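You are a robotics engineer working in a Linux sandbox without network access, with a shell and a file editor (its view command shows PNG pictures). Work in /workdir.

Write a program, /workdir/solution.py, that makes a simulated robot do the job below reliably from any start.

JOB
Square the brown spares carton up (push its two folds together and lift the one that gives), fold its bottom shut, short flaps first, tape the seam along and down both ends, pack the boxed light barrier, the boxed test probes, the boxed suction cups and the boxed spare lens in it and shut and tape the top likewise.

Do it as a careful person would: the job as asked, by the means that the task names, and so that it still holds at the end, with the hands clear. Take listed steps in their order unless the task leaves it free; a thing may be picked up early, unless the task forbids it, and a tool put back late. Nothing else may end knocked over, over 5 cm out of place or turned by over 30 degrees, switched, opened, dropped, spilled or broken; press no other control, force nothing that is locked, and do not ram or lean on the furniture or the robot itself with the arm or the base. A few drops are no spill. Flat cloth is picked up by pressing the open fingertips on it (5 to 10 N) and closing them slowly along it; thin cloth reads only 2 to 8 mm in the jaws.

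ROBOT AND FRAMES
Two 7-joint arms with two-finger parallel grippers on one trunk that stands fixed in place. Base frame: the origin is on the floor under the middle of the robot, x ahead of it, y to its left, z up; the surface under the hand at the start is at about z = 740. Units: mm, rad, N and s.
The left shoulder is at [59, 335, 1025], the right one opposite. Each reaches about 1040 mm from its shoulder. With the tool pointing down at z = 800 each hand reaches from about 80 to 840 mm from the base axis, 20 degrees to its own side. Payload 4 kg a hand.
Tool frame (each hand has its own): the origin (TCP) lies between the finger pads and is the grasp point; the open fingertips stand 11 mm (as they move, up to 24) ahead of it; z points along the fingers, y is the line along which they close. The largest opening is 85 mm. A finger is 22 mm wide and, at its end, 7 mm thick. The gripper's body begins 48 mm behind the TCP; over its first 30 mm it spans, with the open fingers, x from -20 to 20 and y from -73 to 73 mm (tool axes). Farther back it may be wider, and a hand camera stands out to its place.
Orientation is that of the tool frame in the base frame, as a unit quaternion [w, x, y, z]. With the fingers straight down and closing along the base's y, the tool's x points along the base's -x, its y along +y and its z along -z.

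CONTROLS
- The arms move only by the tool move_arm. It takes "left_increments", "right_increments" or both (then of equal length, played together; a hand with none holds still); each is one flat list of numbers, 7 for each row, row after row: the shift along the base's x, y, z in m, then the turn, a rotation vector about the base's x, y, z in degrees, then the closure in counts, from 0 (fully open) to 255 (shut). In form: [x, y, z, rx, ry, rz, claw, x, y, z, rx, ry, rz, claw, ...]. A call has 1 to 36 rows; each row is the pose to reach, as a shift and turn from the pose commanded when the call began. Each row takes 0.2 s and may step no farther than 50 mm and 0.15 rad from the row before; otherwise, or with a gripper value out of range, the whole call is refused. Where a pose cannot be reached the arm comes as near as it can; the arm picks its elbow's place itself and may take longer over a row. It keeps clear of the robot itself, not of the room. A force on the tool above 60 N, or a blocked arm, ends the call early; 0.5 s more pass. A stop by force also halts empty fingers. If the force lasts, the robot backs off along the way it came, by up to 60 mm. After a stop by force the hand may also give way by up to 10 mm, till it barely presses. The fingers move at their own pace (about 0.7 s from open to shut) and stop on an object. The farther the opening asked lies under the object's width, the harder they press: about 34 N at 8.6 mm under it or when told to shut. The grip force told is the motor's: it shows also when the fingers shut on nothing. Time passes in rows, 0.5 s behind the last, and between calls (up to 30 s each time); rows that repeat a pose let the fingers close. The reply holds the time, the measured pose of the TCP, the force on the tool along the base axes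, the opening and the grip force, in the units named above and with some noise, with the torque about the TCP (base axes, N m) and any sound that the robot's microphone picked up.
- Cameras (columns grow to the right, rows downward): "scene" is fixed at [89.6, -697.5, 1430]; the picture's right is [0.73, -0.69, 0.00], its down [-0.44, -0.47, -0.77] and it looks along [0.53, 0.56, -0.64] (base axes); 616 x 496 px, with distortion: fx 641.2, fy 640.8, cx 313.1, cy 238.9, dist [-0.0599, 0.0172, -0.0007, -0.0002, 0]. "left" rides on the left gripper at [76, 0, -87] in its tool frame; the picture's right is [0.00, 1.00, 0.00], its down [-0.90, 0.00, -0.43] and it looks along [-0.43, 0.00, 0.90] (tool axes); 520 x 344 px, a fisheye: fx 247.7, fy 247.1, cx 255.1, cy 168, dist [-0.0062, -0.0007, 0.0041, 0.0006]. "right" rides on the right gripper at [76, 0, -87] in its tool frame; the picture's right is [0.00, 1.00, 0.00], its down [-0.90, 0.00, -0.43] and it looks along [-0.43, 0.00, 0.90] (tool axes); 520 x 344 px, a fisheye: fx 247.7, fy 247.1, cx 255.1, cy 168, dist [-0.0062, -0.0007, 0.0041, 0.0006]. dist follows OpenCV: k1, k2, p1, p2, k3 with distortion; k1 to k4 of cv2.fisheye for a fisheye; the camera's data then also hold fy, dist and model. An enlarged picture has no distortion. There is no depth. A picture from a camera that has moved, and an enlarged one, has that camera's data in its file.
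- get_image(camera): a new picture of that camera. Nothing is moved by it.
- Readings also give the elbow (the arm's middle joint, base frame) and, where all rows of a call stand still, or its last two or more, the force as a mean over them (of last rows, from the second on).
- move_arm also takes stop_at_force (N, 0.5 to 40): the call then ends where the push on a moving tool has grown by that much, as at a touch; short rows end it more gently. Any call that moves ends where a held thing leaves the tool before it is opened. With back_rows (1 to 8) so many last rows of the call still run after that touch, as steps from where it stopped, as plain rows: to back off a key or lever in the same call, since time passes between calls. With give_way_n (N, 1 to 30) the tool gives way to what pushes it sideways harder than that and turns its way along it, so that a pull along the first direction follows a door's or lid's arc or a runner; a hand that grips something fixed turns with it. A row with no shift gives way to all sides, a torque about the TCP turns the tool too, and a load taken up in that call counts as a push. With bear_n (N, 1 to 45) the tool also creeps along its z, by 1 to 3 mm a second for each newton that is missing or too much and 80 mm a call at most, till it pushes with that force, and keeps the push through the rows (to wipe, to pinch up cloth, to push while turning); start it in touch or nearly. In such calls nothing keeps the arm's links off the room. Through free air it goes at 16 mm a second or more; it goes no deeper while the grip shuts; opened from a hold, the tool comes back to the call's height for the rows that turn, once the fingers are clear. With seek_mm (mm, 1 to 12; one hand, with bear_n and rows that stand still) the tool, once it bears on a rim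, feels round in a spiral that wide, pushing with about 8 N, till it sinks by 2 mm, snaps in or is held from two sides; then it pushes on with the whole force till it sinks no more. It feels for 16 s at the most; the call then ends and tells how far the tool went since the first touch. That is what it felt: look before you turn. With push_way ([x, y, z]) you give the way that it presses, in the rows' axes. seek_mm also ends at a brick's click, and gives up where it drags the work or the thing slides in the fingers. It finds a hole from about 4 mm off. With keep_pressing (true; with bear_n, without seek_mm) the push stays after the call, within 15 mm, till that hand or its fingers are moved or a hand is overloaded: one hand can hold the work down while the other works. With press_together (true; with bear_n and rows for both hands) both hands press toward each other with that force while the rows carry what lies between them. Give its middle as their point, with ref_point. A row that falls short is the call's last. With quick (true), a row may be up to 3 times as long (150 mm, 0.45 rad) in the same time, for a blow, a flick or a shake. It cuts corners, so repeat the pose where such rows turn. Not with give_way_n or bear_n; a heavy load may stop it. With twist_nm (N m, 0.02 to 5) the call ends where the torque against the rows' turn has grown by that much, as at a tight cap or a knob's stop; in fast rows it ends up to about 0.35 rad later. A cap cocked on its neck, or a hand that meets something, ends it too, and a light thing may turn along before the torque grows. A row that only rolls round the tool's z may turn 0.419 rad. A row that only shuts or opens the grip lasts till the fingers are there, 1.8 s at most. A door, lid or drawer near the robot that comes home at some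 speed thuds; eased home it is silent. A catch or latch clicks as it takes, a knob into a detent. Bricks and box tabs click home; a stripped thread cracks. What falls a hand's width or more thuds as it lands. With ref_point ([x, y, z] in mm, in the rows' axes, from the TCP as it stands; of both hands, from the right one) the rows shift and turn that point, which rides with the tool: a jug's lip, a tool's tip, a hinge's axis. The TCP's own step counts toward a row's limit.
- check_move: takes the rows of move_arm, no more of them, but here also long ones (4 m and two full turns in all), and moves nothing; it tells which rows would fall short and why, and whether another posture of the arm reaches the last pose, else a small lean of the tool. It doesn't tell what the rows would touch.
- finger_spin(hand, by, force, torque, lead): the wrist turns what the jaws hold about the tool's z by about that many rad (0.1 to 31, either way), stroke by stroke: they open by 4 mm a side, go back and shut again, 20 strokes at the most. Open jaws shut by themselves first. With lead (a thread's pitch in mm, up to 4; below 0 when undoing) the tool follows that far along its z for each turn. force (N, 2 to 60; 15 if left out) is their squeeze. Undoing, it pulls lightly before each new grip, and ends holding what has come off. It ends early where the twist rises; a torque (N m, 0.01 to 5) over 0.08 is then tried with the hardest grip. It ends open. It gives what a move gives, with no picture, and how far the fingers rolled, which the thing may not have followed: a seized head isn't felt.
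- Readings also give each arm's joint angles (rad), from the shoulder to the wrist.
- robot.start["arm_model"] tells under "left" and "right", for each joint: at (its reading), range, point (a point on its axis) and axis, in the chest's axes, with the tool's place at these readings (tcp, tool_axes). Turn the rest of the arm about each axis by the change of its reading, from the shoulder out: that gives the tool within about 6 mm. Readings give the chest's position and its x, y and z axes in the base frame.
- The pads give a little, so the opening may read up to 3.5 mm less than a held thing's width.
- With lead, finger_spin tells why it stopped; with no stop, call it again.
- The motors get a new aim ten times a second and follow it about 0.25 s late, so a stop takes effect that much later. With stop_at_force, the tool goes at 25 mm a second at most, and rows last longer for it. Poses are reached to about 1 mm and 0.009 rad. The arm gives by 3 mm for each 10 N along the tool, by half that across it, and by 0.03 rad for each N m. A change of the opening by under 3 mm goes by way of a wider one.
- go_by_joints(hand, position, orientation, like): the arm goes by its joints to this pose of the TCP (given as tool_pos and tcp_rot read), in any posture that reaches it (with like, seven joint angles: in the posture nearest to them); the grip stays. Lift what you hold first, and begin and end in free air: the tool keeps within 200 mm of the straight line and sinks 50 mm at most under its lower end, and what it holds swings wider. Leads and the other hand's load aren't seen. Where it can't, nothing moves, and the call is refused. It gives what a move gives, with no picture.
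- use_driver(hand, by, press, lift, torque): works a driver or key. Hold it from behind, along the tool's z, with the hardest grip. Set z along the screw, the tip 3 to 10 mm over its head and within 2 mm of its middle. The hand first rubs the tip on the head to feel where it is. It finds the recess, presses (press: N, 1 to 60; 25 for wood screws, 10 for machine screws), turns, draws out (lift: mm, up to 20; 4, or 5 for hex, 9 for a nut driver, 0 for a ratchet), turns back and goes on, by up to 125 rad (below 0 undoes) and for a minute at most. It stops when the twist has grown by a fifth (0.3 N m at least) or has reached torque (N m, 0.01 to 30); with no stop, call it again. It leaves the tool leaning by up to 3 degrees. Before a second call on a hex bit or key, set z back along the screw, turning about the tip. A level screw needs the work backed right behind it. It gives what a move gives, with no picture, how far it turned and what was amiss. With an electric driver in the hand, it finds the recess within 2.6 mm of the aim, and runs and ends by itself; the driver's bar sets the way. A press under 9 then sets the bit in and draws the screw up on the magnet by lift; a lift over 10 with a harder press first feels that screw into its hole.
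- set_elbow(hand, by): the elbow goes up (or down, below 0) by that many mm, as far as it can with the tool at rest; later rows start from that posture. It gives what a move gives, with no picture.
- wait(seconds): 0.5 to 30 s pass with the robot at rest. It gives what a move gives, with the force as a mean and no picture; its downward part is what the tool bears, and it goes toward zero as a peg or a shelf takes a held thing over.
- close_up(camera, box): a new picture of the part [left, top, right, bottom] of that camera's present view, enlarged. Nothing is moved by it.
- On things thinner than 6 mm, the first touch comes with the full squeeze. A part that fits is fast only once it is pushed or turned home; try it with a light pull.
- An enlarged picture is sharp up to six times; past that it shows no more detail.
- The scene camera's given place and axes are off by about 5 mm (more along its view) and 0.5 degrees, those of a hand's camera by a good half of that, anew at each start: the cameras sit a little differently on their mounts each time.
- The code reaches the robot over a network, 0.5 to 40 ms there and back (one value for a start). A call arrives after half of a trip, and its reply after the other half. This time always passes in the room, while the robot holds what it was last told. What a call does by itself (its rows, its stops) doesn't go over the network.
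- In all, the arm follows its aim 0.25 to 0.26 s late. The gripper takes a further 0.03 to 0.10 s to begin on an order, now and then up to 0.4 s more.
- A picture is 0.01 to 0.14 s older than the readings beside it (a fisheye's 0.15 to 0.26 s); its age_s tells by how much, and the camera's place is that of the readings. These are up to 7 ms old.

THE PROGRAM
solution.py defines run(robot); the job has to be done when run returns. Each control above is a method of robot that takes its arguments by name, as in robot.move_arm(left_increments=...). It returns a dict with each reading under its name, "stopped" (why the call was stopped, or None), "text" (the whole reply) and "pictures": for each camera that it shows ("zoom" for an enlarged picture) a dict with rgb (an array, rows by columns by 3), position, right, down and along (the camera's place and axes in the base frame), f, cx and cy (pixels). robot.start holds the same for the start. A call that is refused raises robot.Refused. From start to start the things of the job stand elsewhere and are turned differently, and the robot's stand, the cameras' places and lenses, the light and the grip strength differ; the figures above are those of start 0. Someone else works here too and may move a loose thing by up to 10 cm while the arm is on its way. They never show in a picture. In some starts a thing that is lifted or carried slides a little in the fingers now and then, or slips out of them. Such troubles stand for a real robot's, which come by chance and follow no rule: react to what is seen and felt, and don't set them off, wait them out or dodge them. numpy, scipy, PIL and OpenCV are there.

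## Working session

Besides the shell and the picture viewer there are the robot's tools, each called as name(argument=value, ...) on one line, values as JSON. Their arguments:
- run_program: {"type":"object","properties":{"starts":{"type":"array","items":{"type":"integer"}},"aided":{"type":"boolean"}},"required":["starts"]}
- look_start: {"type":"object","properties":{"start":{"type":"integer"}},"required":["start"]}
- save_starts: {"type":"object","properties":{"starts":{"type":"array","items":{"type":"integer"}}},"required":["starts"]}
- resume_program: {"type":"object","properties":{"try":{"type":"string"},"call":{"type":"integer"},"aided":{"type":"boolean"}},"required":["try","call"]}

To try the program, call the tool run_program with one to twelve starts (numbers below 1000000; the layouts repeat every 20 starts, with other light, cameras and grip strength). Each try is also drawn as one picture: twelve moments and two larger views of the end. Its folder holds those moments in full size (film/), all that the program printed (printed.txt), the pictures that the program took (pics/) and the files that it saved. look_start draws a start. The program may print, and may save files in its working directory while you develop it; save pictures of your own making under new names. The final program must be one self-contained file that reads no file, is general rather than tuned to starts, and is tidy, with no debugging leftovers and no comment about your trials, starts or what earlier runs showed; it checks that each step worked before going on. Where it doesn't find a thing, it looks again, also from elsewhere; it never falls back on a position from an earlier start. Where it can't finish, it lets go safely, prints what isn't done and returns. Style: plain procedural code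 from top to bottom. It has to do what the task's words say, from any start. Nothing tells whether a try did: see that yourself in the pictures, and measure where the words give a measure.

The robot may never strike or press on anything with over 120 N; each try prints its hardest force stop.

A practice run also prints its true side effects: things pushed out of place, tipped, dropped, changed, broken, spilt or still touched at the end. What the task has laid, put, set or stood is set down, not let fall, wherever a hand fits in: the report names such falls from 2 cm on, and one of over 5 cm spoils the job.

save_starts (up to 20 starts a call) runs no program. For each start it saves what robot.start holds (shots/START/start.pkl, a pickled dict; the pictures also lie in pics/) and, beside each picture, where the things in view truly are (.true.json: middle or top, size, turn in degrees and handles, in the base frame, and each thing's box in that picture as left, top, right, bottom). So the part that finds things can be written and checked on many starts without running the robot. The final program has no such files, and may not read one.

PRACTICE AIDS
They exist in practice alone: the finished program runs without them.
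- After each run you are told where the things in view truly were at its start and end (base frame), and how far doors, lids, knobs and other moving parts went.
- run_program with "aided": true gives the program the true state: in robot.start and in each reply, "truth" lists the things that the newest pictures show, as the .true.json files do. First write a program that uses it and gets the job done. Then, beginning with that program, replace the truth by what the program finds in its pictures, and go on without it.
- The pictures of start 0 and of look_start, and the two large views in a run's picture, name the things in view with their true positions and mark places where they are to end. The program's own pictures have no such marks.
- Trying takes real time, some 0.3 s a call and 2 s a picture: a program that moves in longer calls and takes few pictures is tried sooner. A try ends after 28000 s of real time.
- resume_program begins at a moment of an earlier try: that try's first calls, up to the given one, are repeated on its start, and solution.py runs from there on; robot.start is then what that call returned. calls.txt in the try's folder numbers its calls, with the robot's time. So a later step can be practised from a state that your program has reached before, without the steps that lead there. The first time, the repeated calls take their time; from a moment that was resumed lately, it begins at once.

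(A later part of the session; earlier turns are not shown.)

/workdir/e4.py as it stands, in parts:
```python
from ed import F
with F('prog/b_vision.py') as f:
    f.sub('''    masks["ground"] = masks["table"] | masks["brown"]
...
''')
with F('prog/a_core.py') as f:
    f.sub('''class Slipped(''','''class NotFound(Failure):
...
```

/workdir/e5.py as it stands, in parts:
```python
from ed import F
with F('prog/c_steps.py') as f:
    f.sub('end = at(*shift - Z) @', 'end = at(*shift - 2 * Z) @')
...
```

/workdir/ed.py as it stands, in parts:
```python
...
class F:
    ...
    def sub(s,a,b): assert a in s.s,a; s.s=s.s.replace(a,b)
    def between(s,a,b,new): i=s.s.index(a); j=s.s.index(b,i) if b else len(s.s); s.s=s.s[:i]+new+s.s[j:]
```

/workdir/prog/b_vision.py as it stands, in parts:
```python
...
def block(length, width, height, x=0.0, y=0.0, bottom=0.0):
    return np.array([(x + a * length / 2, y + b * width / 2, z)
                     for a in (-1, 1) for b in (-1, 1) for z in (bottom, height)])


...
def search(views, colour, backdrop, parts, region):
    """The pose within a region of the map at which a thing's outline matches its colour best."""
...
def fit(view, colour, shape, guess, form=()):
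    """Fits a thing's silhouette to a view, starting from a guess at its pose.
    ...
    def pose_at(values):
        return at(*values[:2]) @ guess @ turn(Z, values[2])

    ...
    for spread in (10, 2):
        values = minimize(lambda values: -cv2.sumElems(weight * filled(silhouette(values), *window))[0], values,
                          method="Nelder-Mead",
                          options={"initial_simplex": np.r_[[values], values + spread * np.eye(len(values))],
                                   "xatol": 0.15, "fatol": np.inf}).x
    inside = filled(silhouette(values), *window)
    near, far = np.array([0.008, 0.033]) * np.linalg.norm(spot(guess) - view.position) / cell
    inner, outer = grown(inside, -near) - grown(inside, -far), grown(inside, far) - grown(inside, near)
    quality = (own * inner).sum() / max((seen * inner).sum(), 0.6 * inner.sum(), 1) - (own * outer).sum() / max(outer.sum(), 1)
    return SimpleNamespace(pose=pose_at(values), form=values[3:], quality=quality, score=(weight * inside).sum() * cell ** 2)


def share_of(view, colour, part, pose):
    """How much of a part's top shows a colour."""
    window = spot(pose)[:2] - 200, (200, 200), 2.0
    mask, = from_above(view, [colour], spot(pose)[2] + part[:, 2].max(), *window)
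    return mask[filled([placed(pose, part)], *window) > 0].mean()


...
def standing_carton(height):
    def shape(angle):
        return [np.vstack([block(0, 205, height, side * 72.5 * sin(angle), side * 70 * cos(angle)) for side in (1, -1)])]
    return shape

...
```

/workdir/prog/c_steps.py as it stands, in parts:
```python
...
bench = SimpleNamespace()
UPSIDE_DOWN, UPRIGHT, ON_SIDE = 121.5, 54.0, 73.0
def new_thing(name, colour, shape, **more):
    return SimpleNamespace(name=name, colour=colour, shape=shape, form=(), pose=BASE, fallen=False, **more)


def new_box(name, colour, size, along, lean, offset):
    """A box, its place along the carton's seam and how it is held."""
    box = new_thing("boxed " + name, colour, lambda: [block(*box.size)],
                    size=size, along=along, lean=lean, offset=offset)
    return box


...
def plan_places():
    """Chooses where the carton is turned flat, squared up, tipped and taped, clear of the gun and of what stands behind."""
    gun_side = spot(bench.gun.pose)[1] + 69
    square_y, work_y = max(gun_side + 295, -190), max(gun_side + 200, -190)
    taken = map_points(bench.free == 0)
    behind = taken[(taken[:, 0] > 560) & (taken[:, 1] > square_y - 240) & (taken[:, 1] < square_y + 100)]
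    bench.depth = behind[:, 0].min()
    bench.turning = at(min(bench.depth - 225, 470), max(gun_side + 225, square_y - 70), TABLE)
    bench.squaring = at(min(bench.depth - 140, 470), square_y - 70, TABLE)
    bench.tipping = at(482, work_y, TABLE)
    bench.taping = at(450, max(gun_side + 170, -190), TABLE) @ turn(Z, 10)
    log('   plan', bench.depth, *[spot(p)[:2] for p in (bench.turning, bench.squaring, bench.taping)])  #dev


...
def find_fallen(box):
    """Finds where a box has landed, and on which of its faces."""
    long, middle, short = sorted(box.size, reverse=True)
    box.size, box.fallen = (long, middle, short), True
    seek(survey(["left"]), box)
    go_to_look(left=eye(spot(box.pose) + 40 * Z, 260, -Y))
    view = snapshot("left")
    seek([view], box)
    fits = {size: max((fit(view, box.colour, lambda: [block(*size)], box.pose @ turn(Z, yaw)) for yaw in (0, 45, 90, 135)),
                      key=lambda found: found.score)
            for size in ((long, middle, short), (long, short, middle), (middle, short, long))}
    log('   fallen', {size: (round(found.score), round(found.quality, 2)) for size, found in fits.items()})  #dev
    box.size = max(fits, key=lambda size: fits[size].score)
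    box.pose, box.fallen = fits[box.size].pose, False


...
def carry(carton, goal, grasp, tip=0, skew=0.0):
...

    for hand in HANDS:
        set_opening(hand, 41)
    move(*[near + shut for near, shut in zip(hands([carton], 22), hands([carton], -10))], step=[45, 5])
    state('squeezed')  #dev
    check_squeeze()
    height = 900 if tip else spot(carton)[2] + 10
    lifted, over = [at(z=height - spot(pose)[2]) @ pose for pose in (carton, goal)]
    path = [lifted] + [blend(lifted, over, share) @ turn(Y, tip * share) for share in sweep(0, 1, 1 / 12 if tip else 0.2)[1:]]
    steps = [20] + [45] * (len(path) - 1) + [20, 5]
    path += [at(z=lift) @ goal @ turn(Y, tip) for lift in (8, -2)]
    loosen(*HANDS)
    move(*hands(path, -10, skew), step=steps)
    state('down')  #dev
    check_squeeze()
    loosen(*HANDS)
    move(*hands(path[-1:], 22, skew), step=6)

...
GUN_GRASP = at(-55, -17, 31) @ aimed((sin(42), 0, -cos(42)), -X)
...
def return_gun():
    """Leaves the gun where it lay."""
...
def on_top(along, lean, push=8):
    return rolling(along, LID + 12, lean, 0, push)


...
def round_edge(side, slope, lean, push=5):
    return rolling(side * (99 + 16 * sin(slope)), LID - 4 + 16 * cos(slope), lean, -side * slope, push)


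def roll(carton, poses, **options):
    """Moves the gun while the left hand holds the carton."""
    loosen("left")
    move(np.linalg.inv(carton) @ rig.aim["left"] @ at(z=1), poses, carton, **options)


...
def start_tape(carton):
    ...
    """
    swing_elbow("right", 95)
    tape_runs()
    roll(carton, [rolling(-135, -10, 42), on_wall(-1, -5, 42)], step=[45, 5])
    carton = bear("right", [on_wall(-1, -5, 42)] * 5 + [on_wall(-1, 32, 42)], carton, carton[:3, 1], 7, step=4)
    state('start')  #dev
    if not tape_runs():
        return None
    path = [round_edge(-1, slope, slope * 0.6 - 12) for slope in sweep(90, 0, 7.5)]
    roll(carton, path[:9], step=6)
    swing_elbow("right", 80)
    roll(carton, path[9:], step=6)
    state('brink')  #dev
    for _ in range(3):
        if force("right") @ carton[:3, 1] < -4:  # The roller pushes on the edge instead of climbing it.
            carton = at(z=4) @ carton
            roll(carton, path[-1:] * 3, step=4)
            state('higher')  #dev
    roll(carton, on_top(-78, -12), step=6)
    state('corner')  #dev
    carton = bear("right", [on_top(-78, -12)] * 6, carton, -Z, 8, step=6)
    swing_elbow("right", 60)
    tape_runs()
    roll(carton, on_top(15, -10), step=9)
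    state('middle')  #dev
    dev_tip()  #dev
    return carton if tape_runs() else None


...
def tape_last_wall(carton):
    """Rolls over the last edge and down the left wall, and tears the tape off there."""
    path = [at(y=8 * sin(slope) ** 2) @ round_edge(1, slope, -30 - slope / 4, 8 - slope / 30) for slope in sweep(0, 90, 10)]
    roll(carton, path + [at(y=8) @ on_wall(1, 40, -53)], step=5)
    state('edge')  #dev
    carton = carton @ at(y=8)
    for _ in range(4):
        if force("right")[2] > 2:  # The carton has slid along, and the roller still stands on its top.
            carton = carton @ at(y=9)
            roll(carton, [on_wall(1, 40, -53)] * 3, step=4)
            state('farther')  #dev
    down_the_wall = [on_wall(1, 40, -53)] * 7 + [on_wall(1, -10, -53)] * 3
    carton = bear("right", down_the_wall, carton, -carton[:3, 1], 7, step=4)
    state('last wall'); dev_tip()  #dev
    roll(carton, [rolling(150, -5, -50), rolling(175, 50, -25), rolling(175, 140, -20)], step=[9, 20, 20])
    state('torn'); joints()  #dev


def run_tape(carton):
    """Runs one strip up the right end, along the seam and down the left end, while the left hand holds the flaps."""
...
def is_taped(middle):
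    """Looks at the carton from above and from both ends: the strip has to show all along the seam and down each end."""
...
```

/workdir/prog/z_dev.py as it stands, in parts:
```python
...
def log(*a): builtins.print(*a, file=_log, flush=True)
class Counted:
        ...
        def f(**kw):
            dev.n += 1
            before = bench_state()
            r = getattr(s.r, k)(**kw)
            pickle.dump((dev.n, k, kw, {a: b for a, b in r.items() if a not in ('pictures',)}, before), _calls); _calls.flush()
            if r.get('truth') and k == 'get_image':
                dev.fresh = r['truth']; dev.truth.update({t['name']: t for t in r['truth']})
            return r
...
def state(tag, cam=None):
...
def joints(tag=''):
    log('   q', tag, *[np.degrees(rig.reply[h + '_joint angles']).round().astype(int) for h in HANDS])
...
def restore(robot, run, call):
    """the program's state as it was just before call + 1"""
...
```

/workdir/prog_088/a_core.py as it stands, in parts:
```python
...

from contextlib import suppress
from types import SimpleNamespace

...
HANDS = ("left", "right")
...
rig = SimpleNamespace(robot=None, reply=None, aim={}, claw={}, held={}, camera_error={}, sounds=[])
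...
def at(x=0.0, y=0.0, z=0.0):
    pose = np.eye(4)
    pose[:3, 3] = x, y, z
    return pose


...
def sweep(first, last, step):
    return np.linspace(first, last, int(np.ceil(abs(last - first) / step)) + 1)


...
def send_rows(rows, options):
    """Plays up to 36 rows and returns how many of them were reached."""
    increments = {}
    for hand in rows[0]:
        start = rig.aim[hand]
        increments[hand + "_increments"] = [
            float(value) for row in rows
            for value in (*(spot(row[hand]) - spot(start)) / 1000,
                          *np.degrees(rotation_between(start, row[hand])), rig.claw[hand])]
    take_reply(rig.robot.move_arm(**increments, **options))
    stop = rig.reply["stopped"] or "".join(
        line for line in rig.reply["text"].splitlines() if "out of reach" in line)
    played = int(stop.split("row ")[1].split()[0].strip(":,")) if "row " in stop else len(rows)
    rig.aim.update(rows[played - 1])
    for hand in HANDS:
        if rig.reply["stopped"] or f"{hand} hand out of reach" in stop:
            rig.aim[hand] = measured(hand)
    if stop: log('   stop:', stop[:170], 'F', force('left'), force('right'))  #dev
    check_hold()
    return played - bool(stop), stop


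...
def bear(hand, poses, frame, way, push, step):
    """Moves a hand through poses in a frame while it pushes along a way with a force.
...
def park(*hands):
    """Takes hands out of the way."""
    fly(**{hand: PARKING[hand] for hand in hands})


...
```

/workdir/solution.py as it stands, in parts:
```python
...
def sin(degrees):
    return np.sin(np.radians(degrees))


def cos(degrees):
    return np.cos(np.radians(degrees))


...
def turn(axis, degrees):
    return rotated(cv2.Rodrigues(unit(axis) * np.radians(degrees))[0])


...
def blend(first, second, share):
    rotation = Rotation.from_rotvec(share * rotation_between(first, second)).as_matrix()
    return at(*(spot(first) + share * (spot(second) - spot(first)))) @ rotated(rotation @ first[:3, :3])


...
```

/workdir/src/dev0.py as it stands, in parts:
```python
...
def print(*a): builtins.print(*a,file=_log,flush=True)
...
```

resume_program(try="090_start176", call=275, aided=true)

```text
start 176: the program ran to its end; ended at 578 s after 3 calls; force stops 1, the hardest at 68 N; side effects: sp carton back bottom is still touched; sp carton front bottom is still touched; picture: runs/091_start176/film.png
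truly, at the start (base frame, mm): brown spares carton middle [385.0, -78.0, 742.0], turned -103.0 degrees; boxed light barrier middle [474.0, 95.0, 756.0], turned 77.0 degrees; brown spares carton inside top [341.0, -68.0, 813.0], turned -103.0 degrees; boxed test probes middle [440.0, 214.0, 753.0], turned -160.0 degrees; boxed suction cups middle [612.0, 133.0, 757.0], turned -142.0 degrees; boxed spare lens middle [319.0, 181.0, 760.0], turned -166.0 degrees; cream tape roll middle [600.0, 300.0, 764.0], turned -90.0 degrees; brown spares carton back top flap middle [439.0, -233.0, 751.0], turned to 0.0 degrees (shut 90.0, open 0.0); leaflet middle [703.0, -195.0, 873.0], turned -89.0 degrees; brown spares carton back wall middle [354.0, -214.0, 751.0], turned to 178.0 degrees (shut 90.0, open 0.0); brown spares carton front top flap middle [469.0, -96.0, 742.0], turned to 0.0 degrees (shut 90.0, open 0.0); brown spares carton left top flap middle [472.0, -66.0, 748.0], turned to 0.0 degrees (shut 90.0, open 0.0); cream tape roll middle [330.0, 310.0, 764.0], turned -90.0 degrees; brown spares carton left wall middle [391.0, -48.0, 748.0], turned to 2.0 degrees (shut 90.0, open 0.0); brown spares carton back bottom flap middle [270.0, -195.0, 751.0], turned to 0.0 degrees (shut 90.0, open 0.0); red tape gun middle [439.0, -516.0, 769.0], turned 10.0 degrees
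truly, at the end (base frame, mm): brown spares carton middle [396.0, -223.0, 863.0], turned -75.0 degrees; boxed light barrier middle [547.0, 197.0, 756.0], turned 76.0 degrees; boxed test probes middle [440.0, 214.0, 753.0], turned -160.0 degrees; boxed suction cups middle [612.0, 133.0, 757.0], turned -142.0 degrees; boxed spare lens middle [319.0, 181.0, 760.0], turned -166.0 degrees; brown spares carton left bottom flap middle [448.0, -140.0, 909.0], turned to 90.0 degrees (shut 90.0, open 0.0); brown spares carton left wall middle [440.0, -107.0, 861.0], turned to 89.3 degrees (shut 90.0, open 0.0); brown spares carton front bottom flap middle [430.0, -213.0, 914.0], turned to 90.3 degrees (shut 90.0, open 0.0); brown spares carton back bottom flap middle [501.0, -196.0, 914.0], turned to 90.3 degrees (shut 90.0, open 0.0); brown spares carton back wall middle [535.0, -188.0, 863.0], turned to 90.7 degrees (shut 90.0, open 0.0); brown spares carton right bottom flap middle [482.0, -268.0, 911.0], turned to 90.0 degrees (shut 90.0, open 0.0); brown spares carton left top flap middle [440.0, -108.0, 779.0], turned to 0.0 degrees (shut 90.0, open 0.0); brown spares carton front top flap middle [395.0, -225.0, 777.0], turned to -3.0 degrees (shut 90.0, open 0.0); brown spares carton right wall middle [492.0, -304.0, 865.0], turned to 89.3 degrees (shut 90.0, open 0.0); leaflet middle [703.0, -193.0, 873.0], turned -89.0 degrees; red tape gun middle [569.0, -444.0, 767.0], turned -9.0 degrees
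truly, parts that move: brown spares carton back top flap turns from 90 (shut) to 0 (open) degrees: 0 at the start, 0 to 0 on the way, 0 at the end; brown spares carton back wall turns from 90 (shut) to 0 (open) degrees: 178 at the start, 90.2 to 178 on the way, 90.7 at the end; brown spares carton front top flap turns from 90 (shut) to 0 (open) degrees: 0 at the start, -3 to 0 on the way, -3 at the end; brown spares carton left top flap turns from 90 (shut) to 0 (open) degrees: 0 at the start, 0 to 0 on the way, 0 at the end; brown spares carton left wall turns from 90 (shut) to 0 (open) degrees: 2 at the start, 2 to 89.8 on the way, 89.3 at the end; brown spares carton back bottom flap turns from 90 (shut) to 0 (open) degrees: 0 at the start, 0 to 90.3 on the way, 90.3 at the end; brown spares carton left bottom flap turns from 90 (shut) to 0 (open) degrees: 90 at the start, 88.7 to 90 on the way, 90 at the end; brown spares carton front bottom flap turns from 90 (shut) to 0 (open) degrees: 90.3 at the start, 71.5 to 90.3 on the way, 90.3 at the end
```

```bash
cd /workdir && cat $(ls -d runs/* | tail -1)/log.txt | grep -v -e "q0.[0-4]" -e "as much as" -e "^   q" | cut -c1-150 | sed -E 's/ +/ /g; s/([0-9])\.[0-9]([] ])/\1\2/g'
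```

```text
SLIPPED t578 #277 F [-1 -3 17] [-0 -0 -0] w 56 0 
 tape gun [ 550 -539 1090. ]
FAILED the tape gun has slipped out of the fingers
x t578 #278 F [-1 -3 17] [-0 -0 -0] w 56 0 
```

```bash
cd /workdir && grep -h "gun up" runs/088_start165/log.txt | cut -c1-30; N=$(grep -h "gun up" runs/088_start165/log.txt | head -1 | sed -E 's/.*#([0-9]+).*/\1/'); echo $N; cat > prog/x2.py <<E
def run(robot):
    global GUN_GRASP
    restore(robot, '088_start165', $N); GUN_GRASP = at(7) @ GUN_GRASP; bench.gun.grasp = GUN_GRASP
    try:
        run_tape(bench.carton.pose @ at(z=UPSIDE_DOWN)); return_gun(); park(*HANDS); log(is_taped(UPSIDE_DOWN))
    except Failure as e:
        log('FAILED', e); joints(); state('x', 'scene')
E
./mk.sh a_core.py b_vision.py c_steps.py z_dev.py x2.py
```

```text
gun up    t356 #163  F [-1.6  
gun up    t808 #372  F [-2.6  
163
```

resume_program(try="088_start165", call=163, aided=true)

```text
start 165: the program ran to its end; ended at 410 s after 26 calls; force stops 0; side effects: sp carton back bottom is still touched; sp carton front bottom is still touched; sp gun is still touched; picture: runs/092_start165/film.png
truly, at the start (base frame, mm): brown spares carton middle [331.0, -165.0, 742.0], turned -80.0 degrees; boxed light barrier middle [262.0, 131.0, 756.0], turned 5.0 degrees; brown spares carton inside top [287.0, -173.0, 813.0], turned -80.0 degrees; boxed test probes middle [517.0, -2.0, 753.0], turned 56.0 degrees; boxed suction cups middle [409.0, 70.0, 757.0], turned -93.0 degrees; boxed spare lens middle [449.0, 184.0, 760.0], turned 51.0 degrees; brown spares carton back top flap middle [441.0, -287.0, 751.0], turned to 0.0 degrees (shut 90.0, open 0.0); brown spares carton right top flap middle [443.0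, -317.0, 744.0], turned to -0.0 degrees (shut 90.0, open 0.0); cream tape roll middle [550.0, 300.0, 764.0], turned -90.0 degrees; brown spares carton back wall middle [356.0, -302.0, 751.0], turned to 178.0 degrees (shut 90.0, open 0.0); brown spares carton front top flap middle [416.0, -149.0, 742.0], turned to 0.0 degrees (shut 90.0, open 0.0); brown spares carton right wall middle [362.0, -332.0, 744.0], turned to 2.0 degrees (shut 90.0, open 0.0); brown spares carton left top flap middle [407.0, -120.0, 748.0], turned to 0.0 degrees (shut 90.0, open 0.0); leaflet middle [747.0, -224.0, 873.0], turned -90.0 degrees; brown spares carton left wall middle [326.0, -135.0, 748.0], turned to 2.0 degrees (shut 90.0, open 0.0); brown spares carton back bottom flap middle [271.0, -318.0, 751.0], turned to 0.0 degrees (shut 90.0, open 0.0)
truly, at the end (base frame, mm): brown spares carton middle [391.0, -189.0, 861.0], turned -73.0 degrees; boxed light barrier middle [262.0, 131.0, 756.0], turned 5.0 degrees; brown spares carton inside top [460.0, -169.0, 906.0], turned -73.0 degrees; boxed suction cups middle [409.0, 70.0, 757.0], turned -93.0 degrees; boxed spare lens middle [449.0, 184.0, 760.0], turned 51.0 degrees; brown spares carton left bottom flap middle [441.0, -107.0, 908.0], turned to 89.7 degrees (shut 90.0, open 0.0); brown spares carton front bottom flap middle [426.0, -179.0, 912.0], turned to 90.0 degrees (shut 90.0, open 0.0); brown spares carton back bottom flap middle [496.0, -161.0, 912.0], turned to 89.9 degrees (shut 90.0, open 0.0); red tape gun middle [524.0, -406.0, 958.0], turned 104.0 degrees; brown spares carton left wall middle [432.0, -73.0, 861.0], turned to 88.8 degrees (shut 90.0, open 0.0); brown spares carton back wall middle [530.0,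 -151.0, 861.0], turned to 91.2 degrees (shut 90.0, open 0.0); brown spares carton right bottom flap middle [480.0, -233.0, 908.0], turned to 89.7 degrees (shut 90.0, open 0.0); brown spares carton left top flap middle [432.0, -73.0, 779.0], turned to -0.0 degrees (shut 90.0, open 0.0); brown spares carton right wall middle [490.0, -268.0, 861.0], turned to 88.8 degrees (shut 90.0, open 0.0); brown spares carton front top flap middle [391.0, -189.0, 775.0], turned to 0.0 degrees (shut 90.0, open 0.0); brown spares carton right top flap middle [490.0, -268.0, 779.0], turned to 0.0 degrees (shut 90.0, open 0.0)
truly, parts that move: brown spares carton back top flap turns from 90 (shut) to 0 (open) degrees: 0 at the start, -0.1 to 6.2 on the way, 1.6 at the end; brown spares carton right top flap turns from 90 (shut) to 0 (open) degrees: -0 at the start, -0 to -0 on the way, 0 at the end; brown spares carton back wall turns from 90 (shut) to 0 (open) degrees: 178 at the start, 84.4 to 178 on the way, 91.2 at the end; brown spares carton front top flap turns from 90 (shut) to 0 (open) degrees: 0 at the start, -6 to 1.5 on the way, 0 at the end; brown spares carton right wall turns from 90 (shut) to 0 (open) degrees: 2 at the start, 2 to 95.6 on the way, 88.8 at the end; brown spares carton left top flap turns from 90 (shut) to 0 (open) degrees: 0 at the start, 0 to 0 on the way, -0 at the end; brown spares carton left wall turns from 90 (shut) to 0 (open) degrees: 2 at the start, 2 to 95.6 on the way, 88.8 at the end; brown spares carton back bottom flap turns from 90 (shut) to 0 (open) degrees: 0 at the start, 0 to 90.3 on the way, 89.9 at the end
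```

```bash
cd /workdir && cat $(ls -d runs/* | tail -1)/log.txt | grep -v -e "q0.[0-4]" -e "as much as" -e "^   q" | cut -c1-150 | sed -E 's/ +/ /g; s/([0-9])\.[0-9]([] ])/\1\2/g'
```

```text
 gun tipped -1 match 0.81
 tip believed -1 true -2 roller [ 4 -189] carton [ 4. -0]
 bear -5 [-2 2 21] [ 0 -6 -4] ['rip']
start t376 #172 F [-2 2 21] [ 0 -6 -4] w 58 22 {'rip': 1}
brink t388 #175 F [-2 2 22. ] [ 1. -2 -1] w 69 22 {'rip': 2}
corner t391 #176 F [-2 3 24. ] [ 4 -9. 1] w 72 23 
 bear -1 [-2 3 24. ] [ 3 -7 4] ['rip', 'rip']
middle t398 #179 F [-1 3 20] [ 0 -2 16] w 76 27 
 tip believed -1 true 4 roller [-15 -25] carton [ 3 36]
 gun tipped 3 match 0.68
 tip believed 3 true 3 roller [ -24 -219] carton [ 3 36]
 bear 30 [-3. 5 22] [ 2. -5 -4] ['rip']
FAILED the right hand finds nothing to press on
x t410 #189 F [-3. 5 22] [ 2. -5 -4] w 78 22 {'rip': 1}
```

```bash
cd /workdir && python3 - <<'E'
from ed import F
with F('prog/c_steps.py') as f:
    f.sub('''    path = [round_edge(-1, slope, slope * 0.6 - 12) for slope in sweep(90, 0, 7.5)]
''','''    path = [round_edge(-1, slope, slope * 0.6 - 12) for slope in sweep(90, 0, 7.5)] + [on_top(-89, -12, 7)]
''')
    f.sub('''    roll(carton, on_top(-78, -12), step=6)
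    state('corner')  #dev
    carton = bear("right", [on_top(-78, -12)] * 6, carton, -Z, 8, step=6)
''','''    roll(carton, on_top(-78, -12), step=6)
    state('corner')  #dev
    carton = bear("right", [on_top(-78, -12)] * 6, carton, -Z, 8, step=6)
''')
E
./mk.sh a_core.py b_vision.py c_steps.py z_dev.py x2.py
```

```text
(no output)
```

resume_program(try="088_start165", call=163, aided=true)

```text
start 165: the program ran to its end; ended at 511 s after 63 calls; force stops 0; side effects: none; picture: runs/093_start165/film.png
truly, at the start (base frame, mm): brown spares carton middle [331.0, -165.0, 742.0], turned -80.0 degrees; boxed light barrier middle [262.0, 131.0, 756.0], turned 5.0 degrees; brown spares carton inside top [287.0, -173.0, 813.0], turned -80.0 degrees; boxed test probes middle [517.0, -2.0, 753.0], turned 56.0 degrees; boxed suction cups middle [409.0, 70.0, 757.0], turned -93.0 degrees; boxed spare lens middle [449.0, 184.0, 760.0], turned 51.0 degrees; brown spares carton back top flap middle [441.0, -287.0, 751.0], turned to 0.0 degrees (shut 90.0, open 0.0); brown spares carton right top flap middle [443.0, -317.0, 744.0], turned to -0.0 degrees (shut 90.0, open 0.0); cream tape roll middle [550.0, 300.0, 764.0], turned -90.0 degrees; brown spares carton back wall middle [356.0, -302.0, 751.0], turned to 178.0 degrees (shut 90.0, open 0.0); brown spares carton front top flap middle [416.0, -149.0, 742.0], turned to 0.0 degrees (shut 90.0, open 0.0); brown spares carton right wall middle [362.0, -332.0, 744.0], turned to 2.0 degrees (shut 90.0, open 0.0); brown spares carton left top flap middle [407.0, -120.0, 748.0], turned to 0.0 degrees (shut 90.0, open 0.0); leaflet middle [747.0, -224.0, 873.0], turned -90.0 degrees;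 brown spares carton left wall middle [326.0, -135.0, 748.0], turned to 2.0 degrees (shut 90.0, open 0.0); brown spares carton back bottom flap middle [271.0, -318.0, 751.0], turned to 0.0 degrees (shut 90.0, open 0.0)
truly, at the end (base frame, mm): brown spares carton middle [401.0, -219.0, 861.0], turned -73.0 degrees; boxed light barrier middle [262.0, 131.0, 756.0], turned 5.0 degrees; brown spares carton inside top [469.0, -197.0, 906.0], turned -73.0 degrees; boxed test probes middle [560.0, 75.0, 753.0], turned 54.0 degrees; boxed suction cups middle [409.0, 70.0, 757.0], turned -93.0 degrees; boxed spare lens middle [449.0, 184.0, 760.0], turned 51.0 degrees; brown spares carton right bottom flap middle [490.0, -262.0, 908.0], turned to 90.0 degrees (shut 90.0, open 0.0); brown spares carton right wall middle [500.0, -296.0, 861.0], turned to 88.8 degrees (shut 90.0, open 0.0); red tape gun middle [400.0, -519.0, 769.0], turned 15.0 degrees; brown spares carton front bottom flap middle [435.0, -208.0, 912.0], turned to 90.3 degrees (shut 90.0, open 0.0); cream tape roll middle [550.0, 300.0, 764.0], turned -90.0 degrees; cream tape roll middle [280.0, 310.0, 764.0], turned -90.0 degrees; brown spares carton back bottom flap middle [504.0, -189.0, 912.0], turned to 90.3 degrees (shut 90.0, open 0.0); brown spares carton right top flap middle [500.0, -296.0, 779.0], turned to 0.0 degrees (shut 90.0, open 0.0); brown tape roll middle [530.0, -710.0, 764.0], turned -90.0 degrees; brown tape roll middle [310.0, -710.0, 764.0], turned -90.0 degrees
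truly, parts that move: brown spares carton back top flap turns from 90 (shut) to 0 (open) degrees: 0 at the start, -0.1 to 6.2 on the way, 0.8 at the end; brown spares carton right top flap turns from 90 (shut) to 0 (open) degrees: -0 at the start, -0 to -0 on the way, 0 at the end; brown spares carton back wall turns from 90 (shut) to 0 (open) degrees: 178 at the start, 91.1 to 178 on the way, 91.2 at the end; brown spares carton front top flap turns from 90 (shut) to 0 (open) degrees: 0 at the start, -6 to 0.7 on the way, -0.1 at the end; brown spares carton right wall turns from 90 (shut) to 0 (open) degrees: 2 at the start, 2 to 88.9 on the way, 88.8 at the end; brown spares carton left top flap turns from 90 (shut) to 0 (open) degrees: 0 at the start, 0 to 0 on the way, -0 at the end; brown spares carton left wall turns from 90 (shut) to 0 (open) degrees: 2 at the start, 2 to 88.9 on the way, 88.8 at the end; brown spares carton back bottom flap turns from 90 (shut) to 0 (open) degrees: 0 at the start, 0 to 90.4 on the way, 90.3 at the end
```

```bash
cd /workdir && cat $(ls -d runs/* | tail -1)/log.txt | grep -v -e "q0.[0-4]" -e "as much as" -e "^   q" | cut -c1-150 | sed -E 's/ +/ /g; s/([0-9])\.[0-9]([] ])/\1\2/g'
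```

```text
 gun tipped -1 match 0.81
 tip believed -1 true -2 roller [ 5 -190] carton [ 4. -0]
 bear -4 [-2 2 22] [ 0 -6 -4] ['rip']
start t376 #172 F [-2 2 22] [ 0 -6 -4] w 60 22 {'rip': 1}
brink t389 #175 F [-2 3 24] [ 1 -4 0] w 68 22 {'rip': 2}
higher t391 #176 F [-0 0 21] [ 0 -3 -1] w 77 22 
corner t393 #177 F [-1 0 22] [ 1 -2 5] w 76 22 
 bear -4 [-0 0 21] [ 0 -0 3] ['rip', 'rip']
middle t399 #180 F [-2 4. 21] [ 0 -1 6] w 80 22 {'rip': 2}
 tip believed -1 true -2 roller [1 1] carton [ 4 14]
 felt [ 1 -4 8]
alone t412 #185 F [ 0 -0 -0] [-0 -0 2. ] w 84 22 {'rip': 3}
steady t416 #187 F [ 0 -5 19] [ 0. -0 2] w 37 22 
edge t424 #188 F [ 1 -4 21] [-0 2 11] w 41 23 {'rip': 2}
farther t426 #189 F [ 2 -6 21] [ 1 -1 7] w 45 23 
farther t428 #190 F [ 0 -3 23] [ 0 -1 -3] w 47 22 
 bear 6 [ 0 -2 23] [-2 6 -2] ['rip', 'rip', 'rip', 'rip', 'rip', 'rip', 'rip', 'rip']
last wall t434 #191 F [ 0 -2 23] [-2 6 -2] w 47 22 {'rip': 3}
 tip believed -1 true -0 roller [ 2. 118] carton [ 3. 14]
torn t438 #193 F [ 0 -2 21] [ 0 0. -4] w 53 22 {'snap': 1}
free t442 #195 [401, -219, 861] -73 90 bb=90 fb=90 lb=90 lw=89 rb=90 F [ 0 -0 -1] [ 0 0. -3] w 56 22 
gun down t471 #205 F [-0 0 0] [0 1. 0] w 56 53 
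 fit t478 tape gun [ 400. -521.] 14 q0.98 err [ 0. -1] -0.1
 fit t493 carton [ 470. -200.] 17 [96] q0.84 err [-0 -0] 0 th 89
 tape right [38 37 36 36 35 35 34 35 38 46 29 1 0 -1 0 0]
 tape left [46 45 44 45 45 47 48 48 48 50 54 45 5 -1 -1 -1]
 tape top [66 65 64 66 66 68 69 70 70 72 73]
True
```

```bash
cd /workdir && python3 - <<'E'
from ed import F
with F('prog/a_core.py') as f:
    f.sub('from contextlib import suppress\n','import re\nfrom contextlib import suppress\n')
    f.sub('''    played = int(stop.split("row ")[1].split()[0].strip(":,")) if "row " in stop else len(rows)
''','''    last_row = re.search(r"row (\\d+)", stop)
    played = int(last_row[1]) if last_row else len(rows)
''')
with F('prog/c_steps.py') as f:
    f.sub('''    box = new_thing("boxed " + name, colour, lambda: [block(*box.size)],
                    size=size, along=along, lean=lean, offset=offset)
    return box
''','''    box = new_thing("boxed " + name, colour, lambda: [block(*box.size)],
                    size=size, along=along, lean=lean, offset=offset)
    return box
''')
E
cat > final.sh <<'E'
#!/bin/bash
# builds the tidy solution.py
cd /workdir/prog; cat a_core.py b_vision.py c_steps.py | grep -v '#dev$' | sed 's/except rig.robot.Refused as why:/except rig.robot.Refused:/' > ../solution.py; python3 -m py_compile ../solution.py
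E
chmod +x final.sh; ./final.sh; wc solution.py; python3 -m pyflakes solution.py 2>&1 | head; python3 - <<'E'
import ast,re,builtins
s=open('/workdir/solution.py').read(); t=ast.parse(s)
names=[n.name for n in t.body if isinstance(n,(ast.FunctionDef,ast.ClassDef))]
for n in t.body:
    if isinstance(n,ast.Assign):
        names+=[x.id for x in ast.walk(n.targets[0]) if isinstance(x,ast.Name)]
print('unused',[n for n in names if len(re.findall(r'\b'+n+r'\b',s))<2])
print('dups',[n for n in set(names) if names.count(n)>1])
# undefined names / unused locals
import symtable
top=symtable.symtable(s,'s','exec'); G={x.get_name() for x in top.get_symbols() if x.is_assigned() or x.is_imported() or x.is_namespace()}|set(dir(builtins))
def walk(tb):
    for x in tb.get_symbols():
        if x.is_global() and x.get_name() not in G: print('undefined',tb.get_name(),x.get_name())
        if tb.get_type()=='function' and x.is_local() and not x.is_referenced() and x.get_name() not in('_','.0') and not any(x.get_name() in [y.get_name() for y in c.get_symbols() if y.is_free()] for c in tb.get_children()): print('unused local',tb.get_name(),x.get_name())
    for c in tb.get_children(): walk(c)
walk(top)
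print('long',[(i+1,len(l)) for i,l in enumerate(s.splitlines()) if len(l)>120])
print([l.strip() for l in s.splitlines() if '#' in l and '---' not in l])
E
```

```text
 1633  8378 67639 solution.py
python3.13: No module named pyflakes
unused ['run']
dups []
unused local rows_between k
unused local send_rows start
unused local move frame
unused local move index
unused local move before
unused local block length
unused local block width
unused local block height
unused local block x
unused local block y
unused local block bottom
unused local sampled columns
unused local sampled rows
unused local level_grid corner
unused local level_grid cells
unused local level_grid cell
unused local search colour
unused local search backdrop
unused local search height
unused local shape angle
unused local survey shift
unused local survey x
unused local survey tilt
unused local look_at_flat view
unused local slide between
unused local slide pad
unused local on_end_walls poses
unused local on_end_walls tilt
unused local on_end_walls gap
unused local on_end_walls skew
unused local on_end_walls side
unused local carry height
unused local carry over
unused local arc side
unused local arc camera
unused local is_taped seam
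unused local run name
long [(529, 127), (530, 125), (560, 121), (731, 124), (793, 123), (1048, 126), (1498, 124)]
["# A thing's frame lies on the table under its middle. Its shape is a list of convex parts.", "# The gun's frame: x from the handle to the roller, y to the blade's side, z up as it lies.", 'if force("right") @ carton[:3, 1] < -4:  # The roller pushes on the edge instead of climbing it.', 'if force("right")[2] > 2:  # The carton has slid along, and the roller still stands on its top.']
```

```bash
cd /workdir && python3 - <<'E'
from ed import F
with F('prog/b_vision.py') as f:
    f.between('    quality = (own * inner).sum()','def share_of','''    quality = ((own * inner).sum() / max((seen * inner).sum(), 0.6 * inner.sum(), 1)
               - (own * outer).sum() / max(outer.sum(), 1))
    return SimpleNamespace(pose=pose_at(values), form=values[3:], quality=quality,
                           score=(weight * inside).sum() * cell ** 2)


''')
    f.sub('''        return [np.vstack([block(0, 205, height, side * 72.5 * sin(angle), side * 70 * cos(angle)) for side in (1, -1)])]
''','''        walls = [block(0, 205, height, side * 72.5 * sin(angle), side * 70 * cos(angle)) for side in (1, -1)]
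        return [np.vstack(walls)]
''')
with F('prog/c_steps.py') as f:
    f.sub('"""Chooses where the carton is turned flat, squared up, tipped and taped, clear of the gun and of what stands behind."""',
          '"""Chooses where the carton is turned, squared up, tipped and taped, clear of the gun and of what stands behind."""')
    f.sub('''    fits = {size: max((fit(view, box.colour, lambda: [block(*size)], box.pose @ turn(Z, yaw)) for yaw in (0, 45, 90, 135)),
                      key=lambda found: found.score)
''','''    guesses = [box.pose @ turn(Z, yaw) for yaw in (0, 45, 90, 135)]
    fits = {size: max((fit(view, box.colour, lambda: [block(*size)], guess) for guess in guesses),
                      key=lambda found: found.score)
''')
    f.sub('''    path = [lifted] + [blend(lifted, over, share) @ turn(Y, tip * share) for share in sweep(0, 1, 1 / 12 if tip else 0.2)[1:]]
''','''    path = [blend(lifted, over, share) @ turn(Y, tip * share) for share in sweep(0, 1, 1 / 12 if tip else 0.2)]
''')
    f.sub('''    path = [at(y=8 * sin(slope) ** 2) @ round_edge(1, slope, -30 - slope / 4, 8 - slope / 30) for slope in sweep(0, 90, 10)]
''','''    path = [at(y=8 * sin(slope) ** 2) @ round_edge(1, slope, -30 - slope / 4, 8 - slope / 30)
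            for slope in sweep(0, 90, 10)]
''')
E
./final.sh; awk 'length>120{print NR": "length}' solution.py; cat mock.py | head -30; python3 mock.py 0 2 2>&1 | tail -5
```

```text
# kinematic smoke test: no physics, things are where the truth files say
import os,sys,json,glob,pickle,numpy as np
os.makedirs('/tmp/mock',exist_ok=True); os.chdir('/tmp/mock')
exec(open('/workdir/solution.py').read()); exec(open('/workdir/fk.py').read())
def caller():
    import inspect
    return [f.function for f in inspect.stack() if f.function not in('<genexpr>','caller','go_by_joints','move_arm','f','send_rows','move','travel','fly','move_one','go_to_look','locate','roll','grip','press','release')][0]
class Mock:
    class Refused(Exception): pass
    def __init__(s,st):
        s.start=pickle.load(open(f'/workdir/shots/{st}/start.pkl','rb')); s.start['text']=''; s.r=dict(s.start); s.pose={}; s.t=0; s.warn=set()
        rig.reply=s.start
        for h in HANDS: s.pose[h]=measured(h)
    def reply(s,stop=None):
        s.r=dict(s.r,stopped=stop,text='heard: rip',clock=s.t)
        for h,sg in zip(HANDS,(1,-1)):
            x,y,z,w=Rotation.from_matrix(s.pose[h][:3,:3]).as_quat(); s.r[h+'_tcp_rot']=[w,x,y,z]; s.r[h+'_tool_pos']=spot(s.pose[h]); s.r[h+'_wrist_force']=[0,10*sg,9]; s.r[h+'_elbow']=forward_kinematics(h,s.r[h+'_joint angles'])[1][3]
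        return s.r
    def move_arm(s,stop_at_force=None,**k):
        import inspect
        for h in HANDS:
            if h+'_increments' not in k: continue
            rows=np.reshape(k[h+'_increments'],(-1,7)); assert len(rows)<=36; last=s.pose[h]; P=[]
            for r in rows:
                p=at(*(spot(s.pose[h])+r[:3]*1000))@rotated(Rotation.from_rotvec(np.radians(r[3:6])).as_matrix()@s.pose[h][:3,:3]); P.append(p)
                rv=rotation_between(last,p); assert apart(last,p)<=50.01 and (np.linalg.norm(rv)<=.1501 or abs(rv@p[:3,2])>.999*np.linalg.norm(rv) and np.linalg.norm(rv)<.419),(apart(last,p),rv)
                d=np.linalg.norm(from_shoulder(h,p)); last=p
                if wrist_bend(h,p)>111: s.warn.add((h,'J6',[f.function for f in inspect.stack() if f.function not in('move_arm','f','send_rows','move','travel','fly','move_one','go_to_look','locate')][0]))
                if not 250<d<730: s.warn.add((h,'far' if d>500 else 'near',[f.function for f in inspect.stack() if f.function not in('move_arm','f','send_rows','move','travel','fly','move_one')][0]))
            a0=rig.aim[h]; keep=rig.reply; q=np.array(s.r[h+'_joint angles']); fn=[f.function for f in inspect.stack() if f.function not in('move_arm','f','send_rows','move','travel','fly','move_one','go_to_look','locate','roll','grip','press')][0]
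Traceback (most recent call last):
  File "/workdir/mock.py", line 87, in <module>
    m=Mock(st); dev.n=0; run(m); print(st,'t%.0f #%d'%(m.t,dev.n),'; '.join(' '.join((w[0][0],)+w[1:]) for w in sorted(m.warn) if w[1]!='J6-'))
                ^^^
NameError: name 'dev' is not defined
```

```bash
cd /workdir && ./mk.sh a_core.py b_vision.py c_steps.py z_dev.py && python3 mock.py 0 2 2>&1 | tail -4 | cut -c1-250; ./final.sh; rm -rf prog_094; cp -r prog prog_094; cp solution.py prog_094/final.py; grep -c "dev\|log(" solution.py; ls runs | sed -E 's/.*start//' | sort -un | tr '\n' ' '
```

```text
The carton is packed, shut and taped.
0 t895 #360 
The carton is packed, shut and taped.
2 t833 #332 
2
0 4 5 9 16 17 19 21 24 26 34 41 42 44 48 54 64 100 102 103 104 105 106 107 108 110 111 112 113 115 116 118 120 121 122 123 125 126 127 129 130 131 134 137 142 144 147 148 149 152 154 155 156 157 158 159 160 161 163 165 166 170 171 173 176 179 
```

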